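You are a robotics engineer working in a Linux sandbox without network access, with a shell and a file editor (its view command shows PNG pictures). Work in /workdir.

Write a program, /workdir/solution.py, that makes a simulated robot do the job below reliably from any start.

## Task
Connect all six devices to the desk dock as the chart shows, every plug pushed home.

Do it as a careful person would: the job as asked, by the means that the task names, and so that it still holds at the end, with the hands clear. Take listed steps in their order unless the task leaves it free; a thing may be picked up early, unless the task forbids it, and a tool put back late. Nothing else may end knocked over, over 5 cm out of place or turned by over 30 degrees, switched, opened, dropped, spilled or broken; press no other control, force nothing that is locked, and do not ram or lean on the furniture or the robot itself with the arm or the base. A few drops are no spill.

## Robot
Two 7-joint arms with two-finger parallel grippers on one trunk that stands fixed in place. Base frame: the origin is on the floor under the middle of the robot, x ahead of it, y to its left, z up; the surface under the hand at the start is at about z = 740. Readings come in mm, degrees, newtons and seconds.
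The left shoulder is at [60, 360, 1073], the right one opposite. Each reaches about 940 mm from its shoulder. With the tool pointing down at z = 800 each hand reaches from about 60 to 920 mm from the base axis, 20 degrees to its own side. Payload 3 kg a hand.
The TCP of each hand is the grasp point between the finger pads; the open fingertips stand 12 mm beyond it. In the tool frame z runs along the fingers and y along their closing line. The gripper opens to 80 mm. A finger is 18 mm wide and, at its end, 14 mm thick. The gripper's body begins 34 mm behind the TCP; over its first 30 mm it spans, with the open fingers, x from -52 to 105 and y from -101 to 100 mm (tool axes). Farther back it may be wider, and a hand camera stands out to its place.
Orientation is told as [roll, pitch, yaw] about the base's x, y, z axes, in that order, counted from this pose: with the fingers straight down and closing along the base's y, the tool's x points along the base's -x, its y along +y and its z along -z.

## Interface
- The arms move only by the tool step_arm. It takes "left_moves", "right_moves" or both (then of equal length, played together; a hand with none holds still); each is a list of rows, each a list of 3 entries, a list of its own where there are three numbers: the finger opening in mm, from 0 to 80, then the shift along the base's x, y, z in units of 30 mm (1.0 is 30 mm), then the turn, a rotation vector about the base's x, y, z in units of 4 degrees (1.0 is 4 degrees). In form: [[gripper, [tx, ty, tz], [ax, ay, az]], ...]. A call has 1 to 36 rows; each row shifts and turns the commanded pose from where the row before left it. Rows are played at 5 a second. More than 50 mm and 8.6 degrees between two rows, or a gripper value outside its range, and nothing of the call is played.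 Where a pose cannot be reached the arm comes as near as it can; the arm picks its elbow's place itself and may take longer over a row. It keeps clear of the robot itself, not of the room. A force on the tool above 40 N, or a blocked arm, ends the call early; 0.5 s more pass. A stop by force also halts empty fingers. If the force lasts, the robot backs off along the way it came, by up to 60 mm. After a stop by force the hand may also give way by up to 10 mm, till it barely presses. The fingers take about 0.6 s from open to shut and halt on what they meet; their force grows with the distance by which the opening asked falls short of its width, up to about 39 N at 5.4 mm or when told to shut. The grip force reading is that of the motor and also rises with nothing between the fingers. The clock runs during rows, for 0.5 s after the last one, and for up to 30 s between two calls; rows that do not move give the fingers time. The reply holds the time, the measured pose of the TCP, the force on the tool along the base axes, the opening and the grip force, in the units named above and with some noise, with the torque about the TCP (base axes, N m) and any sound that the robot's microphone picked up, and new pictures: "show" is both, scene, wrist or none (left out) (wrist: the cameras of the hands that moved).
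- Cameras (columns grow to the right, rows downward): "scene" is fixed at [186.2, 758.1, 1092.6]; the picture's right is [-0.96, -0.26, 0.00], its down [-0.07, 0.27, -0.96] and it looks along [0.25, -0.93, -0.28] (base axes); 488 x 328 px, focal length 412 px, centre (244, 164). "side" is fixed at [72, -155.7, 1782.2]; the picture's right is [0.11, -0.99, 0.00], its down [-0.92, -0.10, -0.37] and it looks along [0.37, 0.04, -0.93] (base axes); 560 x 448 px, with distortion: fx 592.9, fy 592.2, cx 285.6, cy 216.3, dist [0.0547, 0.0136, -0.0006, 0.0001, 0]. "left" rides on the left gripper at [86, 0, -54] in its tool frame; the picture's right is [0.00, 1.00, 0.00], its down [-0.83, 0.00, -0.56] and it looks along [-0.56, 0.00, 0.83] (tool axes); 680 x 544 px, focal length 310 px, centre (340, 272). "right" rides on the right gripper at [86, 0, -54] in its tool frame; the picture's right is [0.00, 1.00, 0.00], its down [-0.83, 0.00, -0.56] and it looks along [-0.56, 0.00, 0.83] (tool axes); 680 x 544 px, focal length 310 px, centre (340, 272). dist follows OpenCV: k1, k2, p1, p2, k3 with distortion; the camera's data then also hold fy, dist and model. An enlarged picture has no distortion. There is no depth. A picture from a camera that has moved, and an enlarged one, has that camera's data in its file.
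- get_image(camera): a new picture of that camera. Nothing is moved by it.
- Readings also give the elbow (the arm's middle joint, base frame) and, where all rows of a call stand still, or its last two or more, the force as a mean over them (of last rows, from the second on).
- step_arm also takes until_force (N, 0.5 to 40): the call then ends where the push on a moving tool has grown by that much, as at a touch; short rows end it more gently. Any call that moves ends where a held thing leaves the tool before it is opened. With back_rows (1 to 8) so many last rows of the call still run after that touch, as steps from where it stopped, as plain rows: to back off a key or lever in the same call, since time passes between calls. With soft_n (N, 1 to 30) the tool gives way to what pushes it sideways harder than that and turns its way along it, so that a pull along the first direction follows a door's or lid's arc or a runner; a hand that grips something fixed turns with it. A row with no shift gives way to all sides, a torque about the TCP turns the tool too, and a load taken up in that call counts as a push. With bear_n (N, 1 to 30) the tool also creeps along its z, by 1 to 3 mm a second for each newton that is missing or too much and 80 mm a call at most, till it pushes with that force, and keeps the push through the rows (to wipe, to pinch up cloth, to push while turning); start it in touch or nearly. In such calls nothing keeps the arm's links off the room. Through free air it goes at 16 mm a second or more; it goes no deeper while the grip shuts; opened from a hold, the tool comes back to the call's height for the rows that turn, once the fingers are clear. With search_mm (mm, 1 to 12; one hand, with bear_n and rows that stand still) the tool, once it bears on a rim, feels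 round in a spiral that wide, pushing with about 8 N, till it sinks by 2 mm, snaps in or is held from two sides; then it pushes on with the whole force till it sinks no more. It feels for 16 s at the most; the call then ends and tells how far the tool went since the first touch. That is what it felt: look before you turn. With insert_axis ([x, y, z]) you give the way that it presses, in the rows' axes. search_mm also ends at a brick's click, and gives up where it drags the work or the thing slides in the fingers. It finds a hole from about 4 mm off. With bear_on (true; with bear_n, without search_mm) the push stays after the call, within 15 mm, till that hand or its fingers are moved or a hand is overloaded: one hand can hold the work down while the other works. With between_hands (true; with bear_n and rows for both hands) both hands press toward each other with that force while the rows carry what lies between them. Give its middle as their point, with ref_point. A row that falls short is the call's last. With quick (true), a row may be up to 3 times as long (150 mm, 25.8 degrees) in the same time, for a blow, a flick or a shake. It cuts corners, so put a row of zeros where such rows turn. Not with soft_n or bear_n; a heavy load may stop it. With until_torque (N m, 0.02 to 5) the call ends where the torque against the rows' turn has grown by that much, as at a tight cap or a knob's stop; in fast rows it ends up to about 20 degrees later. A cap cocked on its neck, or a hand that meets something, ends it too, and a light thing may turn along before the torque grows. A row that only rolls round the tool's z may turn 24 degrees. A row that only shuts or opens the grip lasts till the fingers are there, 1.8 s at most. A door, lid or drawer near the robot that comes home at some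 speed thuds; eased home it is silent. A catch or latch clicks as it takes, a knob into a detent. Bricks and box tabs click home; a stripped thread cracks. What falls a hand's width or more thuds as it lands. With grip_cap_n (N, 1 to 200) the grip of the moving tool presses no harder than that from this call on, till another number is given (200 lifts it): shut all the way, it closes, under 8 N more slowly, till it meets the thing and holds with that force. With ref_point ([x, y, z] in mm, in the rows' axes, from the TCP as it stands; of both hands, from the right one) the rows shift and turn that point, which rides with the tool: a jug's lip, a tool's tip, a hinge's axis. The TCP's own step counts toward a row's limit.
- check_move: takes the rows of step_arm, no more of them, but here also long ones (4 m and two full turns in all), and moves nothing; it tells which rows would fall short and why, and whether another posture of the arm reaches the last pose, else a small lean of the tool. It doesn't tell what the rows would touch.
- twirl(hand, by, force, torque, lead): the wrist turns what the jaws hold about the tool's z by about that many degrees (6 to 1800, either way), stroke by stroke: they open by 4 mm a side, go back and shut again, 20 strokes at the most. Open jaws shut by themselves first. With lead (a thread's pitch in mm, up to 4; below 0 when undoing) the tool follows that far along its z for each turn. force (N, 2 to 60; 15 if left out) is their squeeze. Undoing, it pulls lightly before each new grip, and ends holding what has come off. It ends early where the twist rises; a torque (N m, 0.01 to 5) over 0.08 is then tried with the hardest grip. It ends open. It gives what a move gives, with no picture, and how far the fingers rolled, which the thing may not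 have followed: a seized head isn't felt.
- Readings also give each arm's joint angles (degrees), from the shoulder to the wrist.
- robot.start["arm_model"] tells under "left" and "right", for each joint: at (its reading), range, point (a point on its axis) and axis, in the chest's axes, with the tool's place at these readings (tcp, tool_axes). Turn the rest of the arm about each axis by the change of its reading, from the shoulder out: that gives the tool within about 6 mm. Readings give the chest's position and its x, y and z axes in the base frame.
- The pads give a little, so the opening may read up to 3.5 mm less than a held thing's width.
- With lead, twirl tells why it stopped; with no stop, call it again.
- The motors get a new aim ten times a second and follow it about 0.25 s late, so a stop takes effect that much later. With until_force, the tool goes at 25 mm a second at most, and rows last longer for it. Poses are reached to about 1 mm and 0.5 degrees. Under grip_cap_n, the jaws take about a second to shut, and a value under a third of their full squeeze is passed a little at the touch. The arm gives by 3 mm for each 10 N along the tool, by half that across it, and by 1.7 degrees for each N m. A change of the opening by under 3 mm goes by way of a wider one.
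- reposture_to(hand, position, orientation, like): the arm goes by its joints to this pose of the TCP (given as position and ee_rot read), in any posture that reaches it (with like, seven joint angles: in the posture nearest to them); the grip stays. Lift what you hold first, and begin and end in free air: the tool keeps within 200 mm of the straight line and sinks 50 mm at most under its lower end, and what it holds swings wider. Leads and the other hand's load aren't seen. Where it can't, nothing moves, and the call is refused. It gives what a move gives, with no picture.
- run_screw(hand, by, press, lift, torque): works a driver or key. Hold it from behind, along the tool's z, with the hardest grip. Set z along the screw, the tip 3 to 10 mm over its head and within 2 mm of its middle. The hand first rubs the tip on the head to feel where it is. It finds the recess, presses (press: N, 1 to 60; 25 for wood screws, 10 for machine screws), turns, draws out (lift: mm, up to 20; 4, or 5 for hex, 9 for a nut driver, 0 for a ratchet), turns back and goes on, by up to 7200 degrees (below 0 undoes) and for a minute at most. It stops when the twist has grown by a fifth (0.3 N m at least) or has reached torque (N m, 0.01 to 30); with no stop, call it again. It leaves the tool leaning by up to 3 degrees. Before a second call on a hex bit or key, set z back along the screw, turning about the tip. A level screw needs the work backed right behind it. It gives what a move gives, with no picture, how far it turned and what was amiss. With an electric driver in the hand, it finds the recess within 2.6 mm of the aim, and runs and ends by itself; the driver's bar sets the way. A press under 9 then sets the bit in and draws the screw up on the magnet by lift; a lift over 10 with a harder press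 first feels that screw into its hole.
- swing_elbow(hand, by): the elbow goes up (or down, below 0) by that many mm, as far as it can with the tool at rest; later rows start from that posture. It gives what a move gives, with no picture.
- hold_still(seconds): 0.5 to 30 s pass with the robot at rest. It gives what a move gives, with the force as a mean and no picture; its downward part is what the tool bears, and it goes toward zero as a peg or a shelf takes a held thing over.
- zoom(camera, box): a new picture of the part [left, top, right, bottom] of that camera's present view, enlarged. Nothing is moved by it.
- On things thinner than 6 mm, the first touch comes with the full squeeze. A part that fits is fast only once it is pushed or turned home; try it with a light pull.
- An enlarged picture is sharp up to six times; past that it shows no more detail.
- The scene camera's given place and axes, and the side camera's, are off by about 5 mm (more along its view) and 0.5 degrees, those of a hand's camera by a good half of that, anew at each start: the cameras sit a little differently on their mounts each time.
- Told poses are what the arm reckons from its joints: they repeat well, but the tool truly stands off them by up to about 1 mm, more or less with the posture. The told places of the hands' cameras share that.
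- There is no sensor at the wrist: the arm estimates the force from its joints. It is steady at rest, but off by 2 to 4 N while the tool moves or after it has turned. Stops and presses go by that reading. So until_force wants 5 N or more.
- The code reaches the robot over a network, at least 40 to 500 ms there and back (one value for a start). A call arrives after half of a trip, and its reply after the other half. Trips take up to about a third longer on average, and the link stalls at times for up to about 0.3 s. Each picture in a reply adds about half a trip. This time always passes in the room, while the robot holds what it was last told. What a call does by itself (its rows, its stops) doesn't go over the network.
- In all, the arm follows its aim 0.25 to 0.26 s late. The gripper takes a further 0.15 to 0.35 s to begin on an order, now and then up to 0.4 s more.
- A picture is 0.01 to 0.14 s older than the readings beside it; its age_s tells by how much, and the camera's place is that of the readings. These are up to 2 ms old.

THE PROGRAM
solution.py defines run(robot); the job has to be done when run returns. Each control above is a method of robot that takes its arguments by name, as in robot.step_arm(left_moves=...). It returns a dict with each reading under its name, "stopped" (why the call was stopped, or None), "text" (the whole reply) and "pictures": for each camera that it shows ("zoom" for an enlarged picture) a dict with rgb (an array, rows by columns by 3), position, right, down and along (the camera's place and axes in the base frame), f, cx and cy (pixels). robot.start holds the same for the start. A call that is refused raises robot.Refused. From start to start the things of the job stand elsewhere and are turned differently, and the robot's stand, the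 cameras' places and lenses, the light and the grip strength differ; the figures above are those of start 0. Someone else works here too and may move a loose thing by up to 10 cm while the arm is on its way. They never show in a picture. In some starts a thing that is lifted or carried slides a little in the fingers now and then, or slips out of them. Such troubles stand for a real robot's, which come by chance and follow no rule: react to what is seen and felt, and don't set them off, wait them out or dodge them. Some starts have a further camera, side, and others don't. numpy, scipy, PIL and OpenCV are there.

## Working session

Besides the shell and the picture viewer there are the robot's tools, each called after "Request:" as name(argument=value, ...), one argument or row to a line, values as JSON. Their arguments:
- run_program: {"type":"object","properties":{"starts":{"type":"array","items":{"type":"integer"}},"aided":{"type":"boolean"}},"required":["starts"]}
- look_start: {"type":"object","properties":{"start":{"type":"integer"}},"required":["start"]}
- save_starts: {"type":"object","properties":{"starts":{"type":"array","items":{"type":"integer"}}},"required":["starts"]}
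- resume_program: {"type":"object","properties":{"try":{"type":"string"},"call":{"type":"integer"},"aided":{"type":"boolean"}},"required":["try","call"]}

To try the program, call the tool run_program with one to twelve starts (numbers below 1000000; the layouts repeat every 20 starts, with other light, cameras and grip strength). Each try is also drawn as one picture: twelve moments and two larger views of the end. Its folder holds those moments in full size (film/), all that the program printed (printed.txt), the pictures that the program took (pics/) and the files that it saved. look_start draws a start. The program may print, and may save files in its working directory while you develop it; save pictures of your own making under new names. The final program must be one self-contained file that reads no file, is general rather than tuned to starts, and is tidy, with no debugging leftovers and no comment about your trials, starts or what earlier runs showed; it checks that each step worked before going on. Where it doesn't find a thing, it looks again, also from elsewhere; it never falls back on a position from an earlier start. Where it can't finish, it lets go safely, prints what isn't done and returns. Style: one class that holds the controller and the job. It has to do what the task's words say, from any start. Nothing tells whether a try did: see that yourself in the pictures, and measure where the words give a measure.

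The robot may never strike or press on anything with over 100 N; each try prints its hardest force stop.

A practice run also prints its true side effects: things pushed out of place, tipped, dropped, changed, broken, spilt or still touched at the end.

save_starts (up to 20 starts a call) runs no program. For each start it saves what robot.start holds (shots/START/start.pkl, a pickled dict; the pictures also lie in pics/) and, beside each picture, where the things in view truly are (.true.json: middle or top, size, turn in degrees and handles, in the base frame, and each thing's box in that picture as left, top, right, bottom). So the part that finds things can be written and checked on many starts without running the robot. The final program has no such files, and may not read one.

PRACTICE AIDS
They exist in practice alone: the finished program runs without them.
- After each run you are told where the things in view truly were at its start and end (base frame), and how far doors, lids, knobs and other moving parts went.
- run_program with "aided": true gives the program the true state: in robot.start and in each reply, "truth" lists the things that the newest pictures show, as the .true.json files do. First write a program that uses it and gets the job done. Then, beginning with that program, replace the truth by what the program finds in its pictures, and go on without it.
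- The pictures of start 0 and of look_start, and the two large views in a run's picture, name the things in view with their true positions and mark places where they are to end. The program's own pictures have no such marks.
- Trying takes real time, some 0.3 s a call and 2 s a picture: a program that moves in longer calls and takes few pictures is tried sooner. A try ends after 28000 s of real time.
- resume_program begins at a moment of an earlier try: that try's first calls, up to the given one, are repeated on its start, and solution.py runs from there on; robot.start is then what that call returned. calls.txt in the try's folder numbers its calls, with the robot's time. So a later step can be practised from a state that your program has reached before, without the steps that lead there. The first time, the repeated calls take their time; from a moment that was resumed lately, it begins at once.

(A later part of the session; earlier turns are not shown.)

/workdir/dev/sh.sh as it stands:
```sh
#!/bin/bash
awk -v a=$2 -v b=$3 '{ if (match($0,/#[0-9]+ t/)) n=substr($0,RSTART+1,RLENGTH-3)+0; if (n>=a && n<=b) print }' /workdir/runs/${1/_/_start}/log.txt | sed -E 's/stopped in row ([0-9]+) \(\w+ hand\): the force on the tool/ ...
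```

Request:
run_program(
  starts=[208,210,213,215,217,211,202,203,207,205,216,201],
)

```text
start 208: the program ran to its end; ended at 573 s after 345 calls; force stops 1, the hardest at 40 N; side effects: none; picture: runs/035_start208/film.png
truly, at the start (base frame, mm): yellow lead middle [273.0, 162.0, 739.0]; yellow plug middle [420.0, -6.0, 747.0], turned -83.0 degrees; yellow plug middle [374.0, 362.0, 747.0], turned -83.0 degrees; blue lead middle [347.0, 177.0, 742.0]; blue plug middle [447.0, 67.0, 745.0], turned -87.0 degrees; blue plug middle [436.0, 297.0, 745.0], turned -87.0 degrees; black lead middle [434.0, 166.0, 744.0]; black plug middle [467.0, 104.0, 745.0], turned -92.0 degrees; green lead middle [391.0, -186.0, 743.0]; green plug middle [457.0, -144.0, 745.0], turned -91.0 degrees; green plug middle [456.0, -214.0, 745.0], turned -73.0 degrees; red lead middle [389.0, -186.0, 742.0]; red plug middle [479.0, -72.0, 745.0], turned -90.0 degrees; red plug middle [486.0, -301.0, 745.0], turned -93.0 degrees; white lead middle [362.0, -209.0, 742.0]; white plug middle [498.0, -31.0, 745.0], turned -94.0 degrees
truly, at the end (base frame, mm): yellow lead middle [417.0, 190.0, 748.0]; yellow plug middle [545.0, 9.0, 768.0], turned -90.0 degrees; yellow plug middle [544.0, 377.0, 767.0], turned -90.0 degrees; blue lead middle [441.0, 158.0, 753.0]; blue plug middle [543.0, 47.0, 768.0], turned -90.0 degrees; blue plug middle [528.0, 277.0, 768.0], turned -90.0 degrees; black lead middle [465.0, 139.0, 751.0]; black plug middle [543.0, 85.0, 768.0], turned -90.0 degrees; green lead middle [481.0, -145.0, 763.0]; green plug middle [546.0, -105.0, 768.0], turned -90.0 degrees; green plug middle [550.0, -184.0, 768.0], turned -90.0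 degrees; red lead middle [455.0, -184.0, 752.0]; red plug middle [542.0, -67.0, 768.0], turned -90.0 degrees; red plug middle [552.0, -298.0, 768.0], turned -90.0 degrees; white lead middle [412.0, -207.0, 749.0]; white plug middle [543.0, -29.0, 768.0], turned -90.0 degrees
t 573.1 views 74 calls 345

start 210: the program ran to its end; ended at 513 s after 333 calls; force stops 0; side effects: none; picture: runs/035_start210/film.png
truly, at the start (base frame, mm): yellow lead middle [406.0, 95.0, 742.0]; yellow plug middle [581.0, -44.0, 747.0], turned -72.0 degrees; yellow plug middle [469.0, 309.0, 747.0], turned -72.0 degrees; blue lead middle [441.0, 126.0, 742.0]; blue plug middle [537.0, 12.0, 745.0], turned -89.0 degrees; blue plug middle [534.0, 243.0, 745.0], turned -89.0 degrees; black lead middle [504.0, 129.0, 744.0]; black plug middle [526.0, 62.0, 745.0], turned -102.0 degrees; green lead middle [523.0, -262.0, 743.0]; green plug middle [572.0, -199.0, 745.0], turned -72.0 degrees; green plug middle [600.0, -286.0, 745.0], turned -72.0 degrees; red lead middle [488.0, -212.0, 742.0]; red plug middle [612.0, -130.0, 745.0], turned -108.0 degrees; red plug middle [542.0, -350.0, 745.0], turned -108.0 degrees; white lead middle [416.0, -273.0, 742.0]; white plug middle [549.0, -93.0, 745.0], turned -93.0 degrees
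truly, at the end (base frame, mm): yellow lead middle [520.0, 147.0, 749.0]; yellow plug middle [645.0, -41.0, 768.0], turned -90.0 degrees; yellow plug middle [645.0, 339.0, 768.0], turned -90.0 degrees; blue lead middle [545.0, 117.0, 752.0]; blue plug middle [643.0, -3.0, 768.0], turned -90.0 degrees; blue plug middle [628.0, 242.0, 768.0], turned -90.0 degrees; black lead middle [564.0, 84.0, 753.0]; black plug middle [643.0, 35.0, 768.0], turned -90.0 degrees; green lead middle [581.0, -198.0, 763.0]; green plug middle [646.0, -155.0, 768.0], turned -90.0 degrees; green plug middle [650.0, -239.0, 768.0], turned -90.0 degrees; red lead middle [553.0, -226.0, 752.0]; red plug middle [642.0, -117.0, 768.0], turned -90.0 degrees; red plug middle [652.0, -335.0, 768.0], turned -90.0 degrees; white lead middle [513.0, -262.0, 749.0]; white plug middle [643.0, -79.0, 768.0], turned -90.0 degrees
t 512.6 views 76 calls 333

start 213: the program ran to its end; ended at 766 s after 422 calls; force stops 1, the hardest at 40 N; side effects: none; picture: runs/035_start213/film.png
truly, at the start (base frame, mm): yellow lead middle [413.0, 77.0, 742.0]; yellow plug middle [557.0, -95.0, 747.0], turned -84.0 degrees; yellow plug middle [519.0, 274.0, 747.0], turned -84.0 degrees; blue lead middle [461.0, 71.0, 742.0]; blue plug middle [551.0, -48.0, 745.0], turned -92.0 degrees; blue plug middle [560.0, 182.0, 745.0], turned -92.0 degrees; black lead middle [538.0, 57.0, 744.0]; black plug middle [571.0, -6.0, 745.0], turned -92.0 degrees; green lead middle [489.0, -241.0, 743.0]; green plug middle [569.0, -234.0, 745.0], turned -120.0 degrees; green plug middle [524.0, -314.0, 745.0], turned -120.0 degrees; red lead middle [435.0, -306.0, 743.0]; red plug middle [485.0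, -167.0, 746.0], turned -71.0 degrees; red plug middle [562.0, -384.0, 745.0], turned -71.0 degrees; white lead middle [462.0, -321.0, 743.0]; white plug middle [579.0, -132.0, 745.0], turned -90.0 degrees
truly, at the end (base frame, mm): yellow lead middle [519.0, 103.0, 748.0]; yellow plug middle [645.0, -82.0, 768.0], turned -90.0 degrees; yellow plug middle [645.0, 294.0, 768.0], turned -90.0 degrees; blue lead middle [538.0, 56.0, 753.0]; blue plug middle [643.0, -44.0, 768.0], turned -90.0 degrees; blue plug middle [628.0, 161.0, 768.0], turned -90.0 degrees; black lead middle [566.0, 40.0, 751.0]; black plug middle [643.0, -6.0, 768.0], turned -90.0 degrees; green lead middle [581.0, -237.0, 763.0]; green plug middle [646.0, -196.0, 768.0], turned -90.0 degrees; green plug middle [651.0, -280.0, 768.0], turned -90.0 degrees; red lead middle [551.0, -268.0, 752.0]; red plug middle [641.0, -158.0, 767.0], turned -90.0 degrees; red plug middle [652.0, -374.0, 768.0], turned -90.0 degrees; white lead middle [529.0, -299.0, 749.0]; white plug middle [643.0, -120.0, 768.0], turned -90.0 degrees
t 766.3 views 96 calls 422

start 215: the program ran to its end; ended at 569 s after 347 calls; force stops 0; side effects: none; picture: runs/035_start215/film.png
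truly, at the start (base frame, mm): yellow lead middle [465.0, 45.0, 742.0]; yellow plug middle [590.0, -141.0, 747.0], turned -90.0 degrees; yellow plug middle [590.0, 230.0, 747.0], turned -90.0 degrees; blue lead middle [494.0, 13.0, 742.0]; blue plug middle [588.0, -103.0, 745.0], turned -90.0 degrees; blue plug middle [588.0, 128.0, 745.0], turned -90.0 degrees; black lead middle [523.0, -10.0, 744.0]; black plug middle [563.0, -68.0, 745.0], turned -86.0 degrees; green lead middle [506.0, -334.0, 743.0]; green plug middle [579.0, -301.0, 745.0], turned -100.0 degrees; green plug middle [563.0, -391.0, 745.0], turned -100.0 degrees; red lead middle [482.0, -332.0, 742.0]; red plug middle [570.0, -214.0, 745.0], turned -88.0 degrees; red plug middle [579.0, -445.0, 745.0], turned -88.0 degrees; white lead middle [451.0, -359.0, 742.0]; white plug middle [579.0, -176.0, 745.0], turned -91.0 degrees
truly, at the end (base frame, mm): yellow lead middle [520.0, 54.0, 749.0]; yellow plug middle [645.0, -134.0, 768.0], turned -90.0 degrees; yellow plug middle [645.0, 246.0, 768.0], turned -90.0 degrees; blue lead middle [541.0, 17.0, 753.0]; blue plug middle [643.0, -96.0, 768.0], turned -90.0 degrees; blue plug middle [628.0, 142.0, 768.0], turned -90.0 degrees; black lead middle [567.0, -12.0, 752.0]; black plug middle [643.0, -58.0, 768.0], turned -90.0 degrees; green lead middle [582.0, -291.0, 763.0]; green plug middle [645.0, -248.0, 768.0], turned -90.0 degrees; green plug middle [650.0, -338.0, 768.0], turned -90.0 degrees; red lead middle [554.0, -322.0, 752.0]; red plug middle [642.0, -210.0, 768.0], turned -90.0 degrees; red plug middle [652.0, -433.0, 768.0], turned -90.0 degrees; white lead middle [510.0, -351.0, 749.0]; white plug middle [643.0, -172.0, 768.0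], turned -90.0 degrees
t 568.9 views 75 calls 347

start 217: the program ran to its end; ended at 558 s after 339 calls; force stops 0; side effects: none; picture: runs/035_start217/film.png
truly, at the start (base frame, mm): yellow lead middle [351.0, 148.0, 742.0]; yellow plug middle [482.0, -33.0, 747.0], turned -88.0 degrees; yellow plug middle [470.0, 338.0, 747.0], turned -88.0 degrees; blue lead middle [392.0, 108.0, 742.0]; blue plug middle [498.0, 3.0, 745.0], turned -84.0 degrees; blue plug middle [474.0, 233.0, 745.0], turned -84.0 degrees; black lead middle [448.0, 104.0, 744.0]; black plug middle [483.0, 42.0, 745.0], turned -91.0 degrees; green lead middle [372.0, -199.0, 745.0]; green plug middle [448.0, -168.0, 746.0], turned -103.0 degrees; green plug middle [425.0, -260.0, 746.0], turned -104.0 degrees; red lead middle [421.0, -243.0, 742.0]; red plug middle [505.0, -121.0, 745.0], turned -86.0 degrees; red plug middle [523.0, -351.0, 745.0], turned -86.0 degrees; white lead middle [360.0, -274.0, 742.0]; white plug middle [483.0, -87.0, 745.0], turned -90.0 degrees
truly, at the end (base frame, mm): yellow lead middle [412.0, 140.0, 749.0]; yellow plug middle [545.0, -34.0, 768.0], turned -90.0 degrees; yellow plug middle [545.0, 314.0, 768.0], turned -90.0 degrees; blue lead middle [438.0, 104.0, 752.0]; blue plug middle [543.0, 4.0, 768.0], turned -90.0 degrees; blue plug middle [528.0, 210.0, 768.0], turned -90.0 degrees; black lead middle [471.0, 92.0, 751.0]; black plug middle [543.0, 42.0, 768.0], turned -90.0 degrees; green lead middle [482.0, -196.0, 763.0]; green plug middle [545.0, -147.0, 768.0], turned -90.0 degrees; green plug middle [551.0, -245.0, 768.0], turned -90.0 degrees; red lead middle [457.0, -229.0, 750.0]; red plug middle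 [541.0, -109.0, 766.0], turned -90.0 degrees; red plug middle [552.0, -348.0, 768.0], turned -90.0 degrees; white lead middle [414.0, -261.0, 749.0]; white plug middle [543.0, -71.0, 768.0], turned -90.0 degrees
179 s: the right hand falls short
t 557.9 views 74 calls 339

start 211: the program ran to its end; ended at 835 s after 485 calls; force stops 0; side effects: none; picture: runs/035_start211/film.png
truly, at the start (base frame, mm): yellow lead middle [351.0, 149.0, 742.0]; yellow plug middle [480.0, -35.0, 747.0], turned -89.0 degrees; yellow plug middle [474.0, 336.0, 747.0], turned -89.0 degrees; blue lead middle [380.0, 112.0, 742.0]; blue plug middle [476.0, -3.0, 745.0], turned -91.0 degrees; blue plug middle [475.0, 228.0, 745.0], turned -89.0 degrees; black lead middle [405.0, 113.0, 744.0]; black plug middle [431.0, 46.0, 745.0], turned -99.0 degrees; green lead middle [421.0, -199.0, 743.0]; green plug middle [490.0, -157.0, 745.0], turned -94.0 degrees; green plug middle [484.0, -249.0, 745.0], turned -94.0 degrees; red lead middle [350.0, -238.0, 742.0]; red plug middle [413.0, -103.0, 745.0], turned -76.0 degrees; red plug middle [467.0, -328.0, 745.0], turned -76.0 degrees; white lead middle [339.0, -292.0, 743.0]; white plug middle [496.0, -115.0, 745.0], turned -98.0 degrees
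truly, at the end (base frame, mm): yellow lead middle [417.0, 134.0, 749.0]; yellow plug middle [545.0, -50.0, 768.0], turned -90.0 degrees; yellow plug middle [545.0, 321.0, 768.0], turned -90.0 degrees; blue lead middle [441.0, 95.0, 752.0]; blue plug middle [543.0, -12.0, 767.0], turned -90.0 degrees; blue plug middle [528.0, 207.0, 768.0], turned -90.0 degrees; black lead middle [467.0, 74.0, 752.0]; black plug middle [543.0, 26.0, 768.0], turned -90.0 degrees; green lead middle [482.0, -214.0, 764.0]; green plug middle [545.0, -164.0, 768.0], turned -90.0 degrees; green plug middle [550.0, -263.0, 768.0], turned -90.0 degrees; red lead middle [454.0, -240.0, 752.0]; red plug middle [542.0, -126.0, 768.0], turned -90.0 degrees; red plug middle [552.0, -358.0, 768.0], turned -90.0 degrees; white lead middle [411.0, -293.0, 750.0]; white plug middle [543.0, -88.0, 768.0], turned -90.0 degrees
152 s: the drive does not come to stand against the rail
265 s: the drive does not come to stand against the rail
t 834.5 views 102 calls 485

start 202: the program ran to its end; ended at 493 s after 318 calls; force stops 0; side effects: none; picture: runs/035_start202/film.png
truly, at the start (base frame, mm): yellow lead middle [432.0, 244.0, 743.0]; yellow plug middle [571.0, 65.0, 747.0], turned -87.0 degrees; yellow plug middle [545.0, 435.0, 747.0], turned -86.0 degrees; blue lead middle [426.0, 237.0, 743.0]; blue plug middle [499.0, 106.0, 745.0], turned -100.0 degrees; blue plug middle [539.0, 334.0, 745.0], turned -102.0 degrees; black lead middle [542.0, 276.0, 744.0]; black plug middle [545.0, 205.0, 745.0], turned -118.0 degrees; green lead middle [457.0, -87.0, 746.0]; green plug middle [519.0, -41.0, 746.0], turned -89.0 degrees; green plug middle [528.0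, -122.0, 746.0], turned -82.0 degrees; red lead middle [492.0, -129.0, 742.0]; red plug middle [584.0, -13.0, 745.0], turned -90.0 degrees; red plug middle [586.0, -245.0, 745.0], turned -89.0 degrees; white lead middle [391.0, -171.0, 742.0]; white plug middle [470.0, 39.0, 745.0], turned -77.0 degrees
truly, at the end (base frame, mm): yellow lead middle [529.0, 239.0, 749.0]; yellow plug middle [645.0, 59.0, 768.0], turned -90.0 degrees; yellow plug middle [645.0, 419.0, 768.0], turned -90.0 degrees; blue lead middle [543.0, 218.0, 754.0]; blue plug middle [643.0, 97.0, 768.0], turned -90.0 degrees; blue plug middle [628.0, 339.0, 768.0], turned -90.0 degrees; black lead middle [574.0, 204.0, 751.0]; black plug middle [643.0, 135.0, 768.0], turned -90.0 degrees; green lead middle [582.0, -103.0, 764.0]; green plug middle [645.0, -55.0, 768.0], turned -90.0 degrees; green plug middle [650.0, -149.0, 768.0], turned -90.0 degrees; red lead middle [556.0, -134.0, 752.0]; red plug middle [642.0, -17.0, 768.0], turned -90.0 degrees; red plug middle [652.0, -250.0, 768.0], turned -90.0 degrees; white lead middle [513.0, -161.0, 749.0]; white plug middle [643.0, 21.0, 768.0], turned -90.0 degrees
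t 492.9 views 72 calls 318

start 203: the program ran to its end; ended at 552 s after 323 calls; force stops 0; side effects: none; picture: runs/035_start203/film.png
truly, at the start (base frame, mm): yellow lead middle [354.0, 84.0, 742.0]; yellow plug middle [474.0, -105.0, 747.0], turned -92.0 degrees; yellow plug middle [484.0, 266.0, 747.0], turned -92.0 degrees; blue lead middle [444.0, 63.0, 742.0]; blue plug middle [538.0, -53.0, 745.0], turned -90.0 degrees; blue plug middle [538.0, 178.0, 745.0], turned -90.0 degrees; black lead middle [494.0, 38.0, 744.0]; black plug middle [533.0, -21.0, 745.0], turned -86.0 degrees; green lead middle [471.0, -244.0, 743.0]; green plug middle [546.0, -213.0, 745.0], turned -102.0 degrees; green plug middle [527.0, -303.0, 745.0], turned -102.0 degrees; red lead middle [414.0, -271.0, 742.0]; red plug middle [515.0, -163.0, 745.0], turned -94.0 degrees; red plug middle [498.0, -393.0, 745.0], turned -94.0 degrees; white lead middle [414.0, -315.0, 742.0]; white plug middle [538.0, -129.0, 745.0], turned -90.0 degrees
truly, at the end (base frame, mm): yellow lead middle [464.0, 78.0, 749.0]; yellow plug middle [595.0, -95.0, 768.0], turned -90.0 degrees; yellow plug middle [595.0, 259.0, 768.0], turned -90.0 degrees; blue lead middle [490.0, 49.0, 753.0]; blue plug middle [593.0, -57.0, 768.0], turned -90.0 degrees; blue plug middle [577.0, 162.0, 768.0], turned -89.0 degrees; black lead middle [518.0, 26.0, 750.0]; black plug middle [593.0, -19.0, 767.0], turned -90.0 degrees; green lead middle [533.0, -260.0, 764.0]; green plug middle [596.0, -209.0, 768.0], turned -90.0 degrees; green plug middle [601.0, -310.0, 768.0], turned -90.0 degrees; red lead middle [506.0, -289.0, 752.0]; red plug middle [592.0, -171.0, 768.0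], turned -90.0 degrees; red plug middle [602.0, -406.0, 768.0], turned -90.0 degrees; white lead middle [462.0, -316.0, 749.0]; white plug middle [593.0, -133.0, 768.0], turned -90.0 degrees
t 551.7 views 72 calls 323

start 207: the program ran to its end; ended at 632 s after 352 calls; force stops 0; side effects: none; picture: runs/035_start207/film.png
truly, at the start (base frame, mm): yellow lead middle [274.0, 212.0, 740.0]; yellow plug middle [341.0, -2.0, 747.0], turned -106.0 degrees; yellow plug middle [446.0, 354.0, 747.0], turned -106.0 degrees; blue lead middle [394.0, 163.0, 742.0]; blue plug middle [488.0, 47.0, 745.0], turned -90.0 degrees; blue plug middle [488.0, 278.0, 745.0], turned -90.0 degrees; black lead middle [450.0, 138.0, 744.0]; black plug middle [488.0, 79.0, 745.0], turned -87.0 degrees; green lead middle [376.0, -174.0, 743.0]; green plug middle [438.0, -122.0, 745.0], turned -85.0 degrees; green plug middle [446.0, -214.0, 745.0], turned -85.0 degrees; red lead middle [374.0, -182.0, 742.0]; red plug middle [480.0, -79.0, 745.0], turned -97.0 degrees; red plug middle [452.0, -309.0, 745.0], turned -97.0 degrees; white lead middle [318.0, -233.0, 742.0]; white plug middle [425.0, -37.0, 745.0], turned -85.0 degrees
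truly, at the end (base frame, mm): yellow lead middle [417.0, 188.0, 748.0]; yellow plug middle [545.0, 6.0, 768.0], turned -91.0 degrees; yellow plug middle [545.0, 374.0, 768.0], turned -90.0 degrees; blue lead middle [441.0, 153.0, 753.0]; blue plug middle [543.0, 43.0, 768.0], turned -90.0 degrees; blue plug middle [528.0, 266.0, 768.0], turned -90.0 degrees; black lead middle [471.0, 130.0, 751.0]; black plug middle [543.0, 81.0, 768.0], turned -90.0 degrees; green lead middle [482.0, -154.0, 763.0]; green plug middle [545.0, -108.0, 768.0], turned -90.0 degrees; green plug middle [550.0, -197.0, 768.0], turned -90.0 degrees; red lead middle [456.0, -188.0, 752.0]; red plug middle [542.0, -70.0, 768.0], turned -90.0 degrees; red plug middle [552.0, -304.0, 768.0], turned -90.0 degrees; white lead middle [411.0, -214.0, 750.0]; white plug middle [543.0, -32.0, 768.0], turned -90.0 degrees
186 s: the right hand falls short
t 631.6 views 74 calls 352

start 205: the program ran to its end; ended at 789 s after 483 calls; force stops 2, the hardest at 40 N; side effects: none; picture: runs/035_start205/film.png
truly, at the start (base frame, mm): yellow lead middle [410.0, 133.0, 743.0]; yellow plug middle [527.0, -58.0, 747.0], turned -93.0 degrees; yellow plug middle [544.0, 313.0, 747.0], turned -93.0 degrees; blue lead middle [333.0, 75.0, 742.0]; blue plug middle [397.0, -60.0, 745.0], turned -104.0 degrees; blue plug middle [452.0, 164.0, 745.0], turned -104.0 degrees; black lead middle [503.0, 96.0, 744.0]; black plug middle [538.0, 35.0, 745.0], turned -90.0 degrees; green lead middle [431.0, -208.0, 746.0]; green plug middle [502.0, -169.0, 746.0], turned -96.0 degrees; green plug middle [491.0, -264.0, 746.0], turned -99.0 degrees; red lead middle [388.0,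 -234.0, 743.0]; red plug middle [468.0, -109.0, 745.0], turned -83.0 degrees; red plug middle [493.0, -334.0, 746.0], turned -82.0 degrees; white lead middle [467.0, -318.0, 742.0]; white plug middle [551.0, -111.0, 745.0], turned -81.0 degrees
truly, at the end (base frame, mm): yellow lead middle [484.0, 103.0, 751.0]; yellow plug middle [594.0, -40.0, 767.0], turned -92.0 degrees; yellow plug middle [595.0, 309.0, 768.0], turned -90.0 degrees; blue lead middle [491.0, 110.0, 753.0]; blue plug middle [593.0, -3.0, 768.0], turned -90.0 degrees; blue plug middle [578.0, 218.0, 768.0], turned -90.0 degrees; black lead middle [524.0, 85.0, 751.0]; black plug middle [593.0, 35.0, 768.0], turned -90.0 degrees; green lead middle [531.0, -197.0, 763.0]; green plug middle [595.0, -155.0, 768.0], turned -90.0 degrees; green plug middle [600.0, -240.0, 768.0], turned -90.0 degrees; red lead middle [504.0, -235.0, 753.0]; red plug middle [592.0, -117.0, 768.0], turned -89.0 degrees; red plug middle [602.0, -348.0, 768.0], turned -90.0 degrees; white lead middle [478.0, -289.0, 750.0]; white plug middle [593.0, -79.0, 768.0], turned -90.0 degrees
494 s: another lead came along with the red plug
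623 s: the white port of the dock is not where it was
t 789.4 views 95 calls 483

start 216: the program ran to its end; ended at 663 s after 374 calls; force stops 0; side effects: none; picture: runs/035_start216/film.png
truly, at the start (base frame, mm): yellow lead middle [370.0, 75.0, 736.0]; yellow plug middle [499.0, -108.0, 747.0], turned -89.0 degrees; yellow plug middle [492.0, 263.0, 747.0], turned -89.0 degrees; blue lead middle [516.0, 110.0, 742.0]; blue plug middle [614.0, -2.0, 745.0], turned -87.0 degrees; blue plug middle [606.0, 229.0, 745.0], turned -88.0 degrees; black lead middle [523.0, 82.0, 746.0]; black plug middle [546.0, 13.0, 746.0], turned -102.0 degrees; green lead middle [520.0, -276.0, 743.0]; green plug middle [588.0, -233.0, 745.0], turned -92.0 degrees; green plug middle [584.0, -325.0, 745.0], turned -92.0 degrees; red lead middle [453.0, -277.0, 742.0]; red plug middle [546.0, -162.0, 745.0], turned -90.0 degrees; red plug middle [545.0, -393.0, 745.0], turned -90.0 degrees; white lead middle [456.0, -317.0, 742.0]; white plug middle [576.0, -128.0, 745.0], turned -89.0 degrees
truly, at the end (base frame, mm): yellow lead middle [517.0, 89.0, 748.0]; yellow plug middle [645.0, -91.0, 768.0], turned -90.0 degrees; yellow plug middle [645.0, 276.0, 768.0], turned -90.0 degrees; blue lead middle [541.0, 56.0, 752.0]; blue plug middle [643.0, -53.0, 768.0], turned -90.0 degrees; blue plug middle [628.0, 169.0, 768.0], turned -90.0 degrees; black lead middle [570.0, 41.0, 751.0]; black plug middle [643.0, -15.0, 768.0], turned -90.0 degrees; green lead middle [583.0, -255.0, 764.0]; green plug middle [646.0, -205.0, 768.0], turned -90.0 degrees; green plug middle [650.0, -304.0, 768.0], turned -90.0 degrees; red lead middle [555.0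, -283.0, 752.0]; red plug middle [642.0, -167.0, 768.0], turned -90.0 degrees; red plug middle [652.0, -397.0, 768.0], turned -90.0 degrees; white lead middle [511.0, -310.0, 749.0]; white plug middle [643.0, -129.0, 768.0], turned -90.0 degrees
t 662.4 views 82 calls 374

start 201: the program ran to its end; ended at 608 s after 364 calls; force stops 1, the hardest at 40 N; side effects: none; picture: runs/035_start201/film.png
truly, at the start (base frame, mm): yellow lead middle [307.0, 143.0, 742.0]; yellow plug middle [443.0, -34.0, 747.0], turned -87.0 degrees; yellow plug middle [421.0, 336.0, 747.0], turned -87.0 degrees; blue lead middle [430.0, 151.0, 742.0]; blue plug middle [511.0, 38.0, 745.0], turned -83.0 degrees; blue plug middle [483.0, 267.0, 745.0], turned -83.0 degrees; black lead middle [388.0, 102.0, 744.0]; black plug middle [415.0, 36.0, 746.0], turned -98.0 degrees; green lead middle [418.0, -257.0, 743.0]; green plug middle [477.0, -203.0, 745.0], turned -82.0 degrees; green plug middle [490.0, -294.0, 745.0], turned -82.0 degrees; red lead middle [392.0, -251.0, 742.0]; red plug middle [513.0, -166.0, 745.0], turned -106.0 degrees; red plug middle [449.0, -388.0, 745.0], turned -106.0 degrees; white lead middle [317.0, -281.0, 742.0]; white plug middle [410.0, -77.0, 745.0], turned -81.0 degrees
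truly, at the end (base frame, mm): yellow lead middle [414.0, 134.0, 749.0]; yellow plug middle [545.0, -41.0, 768.0], turned -90.0 degrees; yellow plug middle [545.0, 314.0, 768.0], turned -90.0 degrees; blue lead middle [459.0, 121.0, 753.0]; blue plug middle [543.0, -3.0, 768.0], turned -90.0 degrees; blue plug middle [528.0, 234.0, 768.0], turned -90.0 degrees; black lead middle [466.0, 76.0, 754.0]; black plug middle [543.0, 35.0, 768.0], turned -90.0 degrees; green lead middle [481.0, -200.0, 763.0]; green plug middle [545.0, -155.0, 768.0], turned -90.0 degrees; green plug middle [550.0, -244.0, 768.0], turned -90.0 degrees; red lead middle [455.0, -233.0, 752.0]; red plug middle [542.0, -117.0, 768.0], turned -90.0 degrees; red plug middle [552.0, -348.0, 768.0], turned -90.0 degrees; white lead middle [412.0, -263.0, 750.0]; white plug middle [543.0, -79.0, 768.0], turned -90.0 degrees
t 608.1 views 78 calls 364
```

```bash
cd /workdir; bash dev/lg.sh 035; for r in 208:yellow 213:red 217:red 205:yellow 203:blue; do echo "-- $r"; grep -E "(shoulder|REPRESS|inspect|INSERT) ${r#*:}" runs/035_start${r%:*}/log.txt | cut -c1-120; done
```

```text
== 035_start201 t 608.1 views 78 calls 364
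  bars -7 0 0.69 bars -6 0 0.63 [STOP#57] gre/doc WAY(red 34) LAY gre/spe dr21 red/doc red/mic whi/doc whi/pro bla/doc WAY(blu 23) LAY dr61 blu/doc blu/dri yel/doc yel/rou
== 035_start202 t 492.9 views 72 calls 318
  gre/doc gre/spe red/doc red/mic whi/doc dr41 whi/pro bla/doc blu/doc blu/dri yel/doc yel/rou
== 035_start203 t 551.7 views 72 calls 323
  gre/doc gre/spe red/doc red/mic whi/doc whi/pro bla/doc blu/doc blu/dri yel/doc yel/rou
== 035_start205 t 789.4 views 95 calls 483
  CARRY LAY [STOP#69] gre/doc gre/spe LAY bla/doc blu/doc dr50 blu/dri yel/doc yel/rou red/doc WAY(whi 15) LAY dr41 
  !! t494 #294 v56 another lead came along with the red plug
 red/doc [STOP#300] light(1.6) red/mic whi/doc dr64 port(v70 -0.2 2.0 0.72) 
  !! t623 #372 v70 the white port of the dock is not where it was
 LAY whi/doc dr39 whi/pro
== 035_start207 t 631.6 views 74 calls 352
  gre/doc gre/spe 
  !! t186 #99 v25 the right hand falls short
 bla/doc blu/doc blu/dri yel/doc ~ ~ ~ ~ ~ ~ insp(v41 yel False False -7.7 -0.0 0 0.68) REPRESS yel/rou dr23 gre/spe red/doc red/mic whi/doc whi/pro
== 035_start208 t 573.1 views 74 calls 345
  [STOP#54] gre/doc gre/spe dr29 red/doc red/mic whi/doc whi/pro bla/doc WAY(blu 2) LAY blu/doc blu/dri yel/doc yel/rou
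== 035_start210 t 512.6 views 76 calls 333
  gre/doc WAY(red 1) LAY gre/spe dr20 red/doc red/mic whi/doc whi/pro bla/doc blu/doc blu/dri yel/doc yel/rou
== 035_start211 t 834.5 views 102 calls 485
  
  !! t152 #85 v22 the drive does not come to stand against the rail
 
  !! t265 #151 v35 the drive does not come to stand against the rail
 gre/doc gre/spe bla/doc blu/doc blu/dri yel/doc yel/rou red/doc WAY(whi 11) LAY dr24 red/mic whi/doc whi/pro
== 035_start213 t 766.3 views 96 calls 422
  [STOP#84] gre/doc gre/spe LAY red/doc red/mic whi/doc whi/pro bla/doc blu/doc blu/dri yel/doc yel/rou
== 035_start215 t 568.9 views 75 calls 347
  gre/doc gre/spe LAY red/doc red/mic whi/doc whi/pro bla/doc blu/doc blu/dri yel/doc yel/rou
== 035_start216 t 662.4 views 82 calls 374
  CARRY LAY CARRY gre/doc gre/spe red/doc red/mic whi/doc whi/pro bla/doc WAY(blu 34) LAY blu/doc blu/dri yel/doc yel/rou
== 035_start217 t 557.9 views 74 calls 339
  gre/doc gre/spe LAY 
  !! t179 #104 v25 the right hand falls short
 LAY bla/doc blu/doc blu/dri yel/doc yel/rou gre/spe red/doc red/mic whi/doc whi/pro
-- 208:yellow
INSERT yellow dock snap True short [0.1 0.5 0. ] [-18.6, 2.0, 4.2] False snap
INSERT yellow dock snap True short [ 0.   0.5 -0.1] [-24.2, 2.8, 4.7] False None
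shoulder yellow dock 5.5 -1.8 moved None
INSERT yellow router snap True short [-0.2 -0.1  1. ] [-15.5, -3.4, 0.7] False snap
INSERT yellow router snap True short [-0.4 -0.1  0.9] [-21.8, -3.8, 1.1] False None
shoulder yellow router 5.6 -1.8 moved None
shoulder yellow router 5.5 -1.8 moved 0.0
shoulder yellow dock 5.4 -1.6 moved 0.2
-- 213:red
INSERT red dock snap True short [-0.4  0.2  0.3] [-17.5, -3.1, 2.6] False snap
INSERT red dock snap True short [-0.4  0.1  0.3] [-21.9, -3.6, 4.1] False None
shoulder red dock 3.8 -1.2 moved None
INSERT red microphone snap True short [-1.   0.3 -0.2] [-12.6, 2.4, 0.2] False snap
INSERT red microphone snap True short [-1.   0.3 -0.2] [-18.1, 3.2, 0.7] False None
shoulder red microphone 3.9 -2.4 moved None
shoulder red dock 3.7 -1.2 moved 0.0
shoulder red microphone 3.8 -2.2 moved 0.2
-- 217:red
INSERT red dock snap True short [-2.1 -0.1 -0.1] [-11.2, -0.6, 2.9] False snap
INSERT red dock snap True short [-2.2 -0.2 -0.2] [-19.0, -0.7, 3.8] False None
shoulder red dock 3.7 -1.0 moved None
INSERT red microphone snap True short [-2.2 -0.1 -0.9] [-8.4, -0.9, 1.3] False snap
INSERT red microphone snap True short [-2.3  0.1 -1. ] [-14.4, 1.0, 1.4] False None
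INSERT red microphone snap True short [-2.4 -0.1 -1.1] [-20.5, -0.8, 1.5] False None
shoulder red microphone 3.8 -1.6 moved None
shoulder red microphone 3.9 -1.4 moved 0.2
shoulder red dock 3.7 -1.4 moved -0.4
-- 205:yellow
INSERT yellow dock snap True short [ 0.2  0.4 -0.1] [-16.1, 0.7, 1.4] False snap
INSERT yellow dock snap True short [ 0.1  0.5 -0.2] [-23.4, 3.0, 2.8] False None
shoulder yellow dock 5.5 -1.2 moved None
INSERT yellow router snap True short [ 0.1  0.1 -0.6] [-20.7, -3.3, -2.8] False snap
INSERT yellow router snap True short [ 0.   0.  -0.6] [-27.1, -3.3, -0.4] False None
shoulder yellow router 5.5 -1.0 moved None
shoulder yellow dock 5.5 -1.4 moved -0.4
shoulder yellow router 5.6 -1.2 moved -0.2
-- 203:blue
INSERT blue dock snap True short [-0.1  0.3 -0.2] [-14.9, 5.1, 2.3] False snap
INSERT blue dock snap True short [-0.8  0.3  0. ] [-20.9, 6.6, 4.0] False None
INSERT blue dock snap True short [-3.2  0.7 -0.2] [-20.8, 5.0, 1.9] False None
shoulder blue dock 7.0 -1.4 moved None
INSERT blue drive snap True short [-0.8 -0.6 -0.4] [-16.5, -1.0, -1.8] False snap
INSERT blue drive snap True short [-1.6 -1.1 -0.3] [-19.6, 1.0, -1.9] False None
shoulder blue drive 6.8 0.0 moved None
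shoulder blue drive 6.9 0.2 moved 0.2
shoulder blue dock 6.9 -1.4 moved 0.0
```

```bash
cd /workdir; bash dev/sh.sh 035_211 30 160 200 | grep -E "confirm|push|TROUBLE|found" | cut -c1-130; echo; grep -n -B32 -A22 "INSERT yellow dock" runs/035_start207/log.txt | sed -E 's/ el\[[^]]*\]//; s/ q\[[^]]*\]//' | grep -v cand | cut -c1-170 | head -75
```

```text
pushed drive short -2.3 [-9.5, 0.8, 1.2] False
confirm drive [536.6 226.3   0. ] -> [539.6 224.9 -13.2] 0.59
found drive [539.4 224.9 -13. ] 0.59 0.54
confirm drive [539.4 224.9 -13. ] -> [539.4 225.1 -13.2] 0.59
push plans drive 534.3 [[0.0, 0.0], [534.0, 43.0]]
pushed drive short -2.0 [-9.9, 0.3, -3.5] False
confirm drive [536.3 225.1   0. ] -> [537.5 224.9 -13. ] 0.6
found drive [537.2 224.7 -13. ] 0.6 0.51
confirm drive [537.2 224.7 -13. ] -> [536.4 224.7 -12.6] 0.6
push plans drive 534.3 [[0.0, 0.0], [534.0, 43.0]]
pushed drive short -2.4 [-11.0, -1.0, -2.7] False
confirm drive [536.7 224.7   0. ] -> [540.3 223.7 -12.6] 0.59
found drive [540.  223.7 -12.4] 0.59 0.6
confirm drive [540.  223.7 -12.4] -> [540.2 223.7 -12.6] 0.6
push plans drive 534.3 [[0.0, 0.0], [534.0, 43.0]]
pushed drive short -2.5 [-11.0, 1.1, -0.2] False
confirm drive [536.8 223.7   0. ] -> [536.8 224.7 -13. ] 0.59
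found drive [537.  224.9 -12.8] 0.59 0.57
confirm drive [537.  224.9 -12.8] -> [537.2 224.9 -12.8] 0.59
push plans drive 534.3 [[0.0, 0.0], [534.0, 43.0]]
pushed drive short -2.6 [-11.4, -1.5, -0.8] False
confirm drive [536.9 224.9   0. ] -> [539.5 223.3 -12.2] 0.59
found drive [537.  224.3 -12.6] 0.59 0.61
confirm drive [537.  224.3 -12.6] -> [536.8 224.3 -12.6] 0.59
push plans drive 534.3 [[0.0, 0.0], [534.0, 43.0]]
pushed drive short -2.4 [-8.0, -0.7, 0.4] False
confirm drive [536.7 224.3   0. ] -> [539.5 223.3 -12.2] 0.59
found drive [539.6 223.3 -12.2] 0.59 0.59
confirm drive [539.6 223.3 -12.2] -> [539.4 223.1 -12. ] 0.59
push plans drive 534.3 [[0.0, 0.0], [534.0, 43.0]]
pushed drive short -2.4 [-10.9, 0.0, -3.5] False
TROUBLE the drive does not come to stand against the rail
confirm router [545.5 317.7   1.9] -> [544.9 317.7   1.9] 0.76
push plans router 548.3 [[0.0, 0.0], [548.0, 43.0]]
pushed router short -5.2 [-2.7, 0.1, -0.2] False
confirm router [553.5 317.7   0. ] -> [554.9 319.3   0. ] 0.75
confirm power bank [542.6 119.1   0. ] -> [543.6 119.1  -0.7] 0.62
confirm drive [536.7 223.1   0. ] -> [539.7 221.9 -11.3] 0.6
found drive [539.6 221.9 -11.4] 0.6 0.57
confirm drive [539.6 221.9 -11.4] -> [539.8 222.1 -11.6] 0.59
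push plans drive 537.5 [[0.0, 0.0], [537.0, 43.0]]
pushed drive short 1.3 [-3.5, 1.9, -0.7] True
confirm drive [536.2 222.1   0. ] -> [537.6 221.1 -10.9] 0.6
found drive [537.6 220.9 -10.8] 0.6 0.53
confirm drive [537.6 220.9 -10.8] -> [540.2 220.9 -10.8] 0.6
push plans drive 537.5 [[0.0, 0.0], [537.0, 43.0]]
pushed drive short 1.0 [-4.9, -3.3, -2.7] True
confirm drive [536.5 220.9   0. ] -> [540.1 219.9 -10.1] 0.59
found drive [540.  219.7 -10.1] 0.59 0.6
confirm drive [540.  219.7 -10.1] -> [540.  219.1  -9.9] 0.59
push plans drive 537.5 [[0.0, 0.0], [537.0, 43.0]]
pushed drive short 0.7 [-2.9, -2.2, 0.7] True
confirm drive [536.8 219.1   0. ] -> [537.  218.3  -7.8] 0.57
push plans drive 537.5 [[0.0, 0.0], [537.0, 43.0]]
pushed drive short -0.1 [-2.7, -0.8, -1.4] True
confirm drive [537.6 218.3   0. ] -> [540.6 215.9  -7.8] 0.57
push plans drive 537.5 [[0.0, 0.0], [537.0, 43.0]]
pushed drive short -0.8 [-3.2, 1.9, -2.0] True
confirm drive [538.3 215.9   0. ] -> [541.3 213.9  -6.6] 0.61
push plans drive 537.5 [[0.0, 0.0], [537.0, 43.0]]
pushed drive short -1.6 [-13.8, -0.8, -0.1] False
confirm drive [539.1 213.9   0. ] -> [541.1 213.9  -6.6] 0.62
push plans drive 537.5 [[0.0, 0.0], [537.0, 43.0]]
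pushed drive short -2.1 [-12.9, -1.8, -2.1] False
TROUBLE the drive does not come to stand against the rail
confirm projector [ 537.4 -447.     2.4] -> [ 535.8 -447.     2. ] 0.77
push plans projector 542.5 [[0.0, 0.0], [542.0, 14.0], [542.0, 32.0], [542.0, 43.0]]
pushed projector short -3.9 [-2.6, -1.1, 0.9] False
confirm projector [ 546.4 -447.     0. ] -> [ 546.6 -446.     0.2] 0.78

338-    #172 t319.1 l n11 p[571.2, 267.5, 908.9] r[0.3, 0.0, -0.1] F[-1.8, 0.4, -0.1] w44.1  
339-VIEW 37 #173 cpu 36
340-shoulder blue drive 7.2 -1.2 moved None
341-NEXT yellow dock yel0 yel140 whi290 whi430 red150 red290 gre60
342-travel left [[336.0, -0.0, 812.0]] lean 14 lack -6.2 ends [30. 30.]
343-    #174 t322.9 l n10 p[336.2, 0.3, 812.9] r[-0.1, -13.9, -16.6] F[1.1, 0.8, 2.0] w44.1  
344-VIEW 38 #175 cpu 37
349-sighted yellow [353.   -5.2 -16.5] -> [353.1  -5.5 -17. ] 0.73
350-pick yellow namespace(lean=14, ahead=-20, above=np.float64(8.420845775708967), width=16, opening=30)
351-travel left [[334.0, 0.0, 777.0]] lean 14 lack -18.0 ends [30. 30.]
352-    #176 t326.4 l n2 p[334.1, 0.7, 777.5] r[-0.1, -13.9, -16.7] F[-1.0, 0.3, 0.4] w30.0  
353-    #177 t327.7 l n2 p[334.2, 0.4, 768.9] r[-0.1, -13.9, -17.2] F[-1.4, 0.8, 0.8] w30.0  
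354-    #178 t329.7 l n6 p[334.1, 0.0, 755.6] r[0.2, -14.3, -17.2] F[0.6, 0.6, 1.2] w30.0  
355-    #179 t332.0 l n2 p[334.0, -0.1, 755.7] r[0.2, -14.3, -17.2] F[0.4, 0.9, 1.2] w15.6  
356-light -0.4 9.4
357-    #180 t333.3 l n2 p[334.0, -0.1, 755.7] r[0.2, -14.3, -17.2] F[0.3, 1.0, 0.9] w15.2  
358-gripped -0.8 ahead -19.7 high 0.2 [0.3, 1.0, 0.9]
359-draped 0
360-    #181 t335.2 l n5 p[333.5, -0.1, 794.6] r[0.2, -14.3, -17.3] F[2.0, -0.8, -1.0] w15.2  
361-VIEW 39 #182 cpu 38
362-travel left [[495.0, 6.0, 795.0]] lean 14 lack -5.3 ends [30.  17.3]
363-    #183 t338.1 l n8 p[494.4, 6.3, 794.3] r[-0.3, -13.9, 0.5] F[0.8, -0.3, 0.9] w14.8  
364-    #184 t339.3 l n2 p[494.1, 5.8, 770.0] r[0.2, -13.7, -0.1] F[1.4, -1.4, 0.9] w14.8  
365-VIEW 40 #185 cpu 39
366-port yellow dock -0.2 0.4 1.0
367-    #186 t341.8 l n6 p[520.7, 6.1, 776.4] r[-0.1, -14.3, -0.1] F[0.8, -0.3, 0.4] w14.8  
368-    #187 t343.0 l n2 p[519.5, 6.0, 776.6] r[-0.1, -14.3, -0.1] F[1.4, -0.4, 0.6] w14.8  
369-    #188 t345.9 l n11 p[532.1, 5.6, 776.3] r[0.1, -13.5, 0.0] F[-2.3, -0.3, -1.1] w14.8 stopped in row 10 (left hand): the force on the tool changed by as much as was
370:INSERT yellow dock snap False short [5.6 0.2 0.3] [-2.3, -0.3, -1.1] True None
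371-    #189 t347.1 l n2 p[532.1, 5.6, 776.5] r[0.2, -13.4, 0.0] F[-4.6, 0.5, -3.3] w14.8  
372:INSERT yellow dock snap False short [5.6 0.2 0.1] [-4.6, 0.5, -3.3] False None
373-    #190 t348.3 l n2 p[532.5, 5.7, 777.3] r[0.2, -13.2, -0.1] F[-12.9, 2.3, 2.9] w14.8  
374:INSERT yellow dock snap False short [ 5.2  0.1 -0.7] [-12.9, 2.3, 2.9] False None
375-    #191 t349.5 l n2 p[532.7, 5.6, 777.4] r[0.2, -13.0, -0.1] F[-19.1, 3.7, 3.7] w14.8  
376:INSERT yellow dock snap False short [ 5.   0.2 -0.8] [-19.1, 3.7, 3.7] False None
377-    #192 t350.7 l n2 p[533.2, 5.3, 777.3] r[0.2, -12.8, -0.1] F[-23.5, 3.8, 5.1] w14.8  
378:INSERT yellow dock snap False short [ 4.5  0.5 -0.7] [-23.5, 3.8, 5.1] False None
379-    #193 t351.9 l n2 p[535.3, 5.3, 777.3] r[0.3, -12.7, -0.1] F[-26.5, 4.6, 5.4] w14.8  
380:INSERT yellow dock snap False short [ 2.4  0.5 -0.7] [-26.5, 4.6, 5.4] False None
381-    #194 t353.9 l n2 p[536.2, 5.6, 777.0] r[0.4, -12.6, -0.1] F[-0.4, -0.5, -0.1] w20.9  
382-    #195 t355.9 l n6 p[527.2, 5.3, 811.0] r[0.1, -13.7, -0.1] F[0.7, -0.1, -1.1] w20.9  
383-travel left [[530.0, 6.0, 843.0]] lean 14 lack -3.9 ends [15.9 30. ]
384-    #196 t357.2 l n2 p[530.5, 6.3, 844.0] r[0.2, -14.2, -0.2] F[-0.2, -0.3, 0.5] w44.1  
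385-VIEW 41 #197 cpu 39
386-inspect yellow dock False False -7.7 -0.0 0 0.68
387-REPRESS yellow dock
388-pick yellow namespace(lean=14, ahead=-20, above=np.float64(8.420845775708967), width=16, opening=25.0)
389-travel left [[530.0, 6.0, 798.0]] lean 14 lack -1.5 ends [30.  12.5]
390-    #198 t359.7 l n3 p[529.3, 4.9, 797.7] r[-0.3, -13.7, 0.5] F[-2.5, 0.8, 1.2] w25.1  
391-    #199 t360.9 l n2 p[530.0, 6.4, 790.7] r[-0.1, -14.2, -0.1] F[-1.3, -0.7, 0.9] w25.1  
392-    #200 t363.0 l n6 p[529.9, 5.6, 776.8] r[0.4, -14.0, -0.2] F[0.2, 0.7, 0.7] w25.1  
393-    #201 t365.0 l n2 p[529.8, 5.6, 776.9] r[0.4, -14.0, -0.2] F[0.4, 0.9, 0.3] w15.6  
394-light -0.4 9.1
395-    #202 t366.7 l n2 p[529.8, 5.6, 776.9] r[0.3, -14.0, -0.2] F[0.5, 0.9, 0.4] w15.2  
396-gripped -0.8 ahead -19.9 high 0.4 [0.5, 0.9, 0.4]
397-    #203 t368.9 l n7 p[535.9, 5.5, 777.1] r[0.1, -13.4, 0.1] F[-21.7, 5.8, 6.5] w15.2  ['heard: snap']
398:INSERT yellow dock snap True short [ 1.7  0.3 -0.3] [-21.7, 5.8, 6.5] False snap
399-    #204 t370.1 l n2 p[536.1, 5.4, 777.2] r[0.2, -13.1, 0.0] F[-28.5, 7.8, 7.8] w15.2  
400:INSERT yellow dock snap True short [ 1.5  0.4 -0.4] [-28.5, 7.8, 7.8] False None
401-    #205 t372.2 l n2 p[536.4, 5.6, 777.1] r[0.2, -13.0, 0.0] F[-0.2, -0.4, -1.4] w21.3  
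402-    #206 t374.2 l n6 p[528.1, 5.7, 810.3] r[-0.1, -14.0, 0.1] F[1.0, -1.8, -3.4] w21.3  
403-travel left [[528.0, 6.0, 850.0], [597.0, 6.0, 850.0], [597.0, 6.0, 838.0]] lean 0 lack -3.1 ends [15.1 24.3]
404-    #207 t376.7 l n8 p[596.9, 5.7, 837.7] r[0.2, -0.1, -0.1] F[1.7, -0.3, -0.5] w44.1  
405-VIEW 42 #208 cpu 40
406-shoulder yellow dock 5.5 -2.0 moved None
407-NEXT yellow router yel0 whi290 whi430 red150 red290 gre60
408-travel left [[450.0, 352.0, 833.0]] lean 36 lack -4.0 ends [23.7 21.5]
409-    #209 t380.6 l n10 p[449.6, 351.7, 834.3] r[-0.3, -35.8, 45.3] F[1.7, -4.0, -0.8] w44.1  
410-VIEW 43 #210 cpu 40
413-sighted yellow [465.9 367.9  45. ] -> [456.8 350.6 -17. ] 0.69
414-pick yellow namespace(lean=36, ahead=-24, above=np.float64(9.598271203131628), width=16, opening=30)
415-travel left [[434.0, 358.0, 779.0]] lean 36 lack -10.5 ends [22.5 30. ]
416-    #211 t386.4 l n10 p[432.9, 357.3, 777.8] r[0.0, -36.2, -17.3] F[0.7, -1.1, -2.3] w30.0  
417-    #212 t387.6 l n2 p[434.3, 357.5, 770.6] r[0.0, -36.2, -16.6] F[1.1, -0.8, -1.3] w30.0  
418-    #213 t389.6 l n6 p[434.1, 358.2, 756.3] r[-0.3, -35.8, -17.0] F[0.6, 0.6, 0.3] w30.0  
```

```bash
cd /workdir/dev; grep -B1 "shoulder red dock" ../runs/035_start217/log.txt | grep VIEW;  grep -B1 "shoulder yellow dock" ../runs/035_start205/log.txt | grep VIEW; cat sv.py
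```

```text
VIEW 51 #252 cpu 52
VIEW 67 #322 cpu 65
VIEW 48 #243 cpu 48
VIEW 90 #473 cpu 88
# sv.py cols scale run:n[,n..] ... ; overlay of the model as it was after the view (p: plain)
from dv import *
cols,sc=int(sys.argv[1]),float(sys.argv[2]); ims=[];L=[]
for a in sys.argv[3:]:
    run,ns=a.split(':')
    for n in ns.split(','):
        plain=n.endswith('p'); before=n.endswith('b'); n=int(n.rstrip('pb')); J,v=load(run,n,not before)
        th=[] if plain else J.standing()+J.plugs+J.plugged()
        if v.load and not plain and hasattr(v.load,'grip'):
            g=v.load.grip; R=v.pose[1]; yaw=np.degrees(np.arctan2(-R[0,1],R[1,1])); p=v.pose[0]-heading(yaw)*g.ahead
            th=[J.new_plug(v.load.thing.colour,(p[0],p[1],yaw),p[2]-g.above-DESK)]
        ims.append(draw(v,th)[::-1,::-1].copy()); L.append(f'{run}:{n}')
mont(ims,cols,'/workdir/v/a.png',sc,L)
```

```bash
cd /workdir/dev; grep -n "VIEW" ../runs/035_start211/log.txt | sed -n 8,14p;  python sv.py 3 0.7 035_217:51p,67p 035_205:90p 035_207:39,40 035_211:12
```

```text
44:VIEW 7 #19 cpu 21
49:VIEW 8 #21 cpu 21
59:VIEW 9 #26 cpu 22
63:VIEW 10 #28 cpu 22
76:VIEW 11 #35 cpu 22
81:VIEW 12 #37 cpu 22
94:VIEW 13 #44 cpu 23
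```

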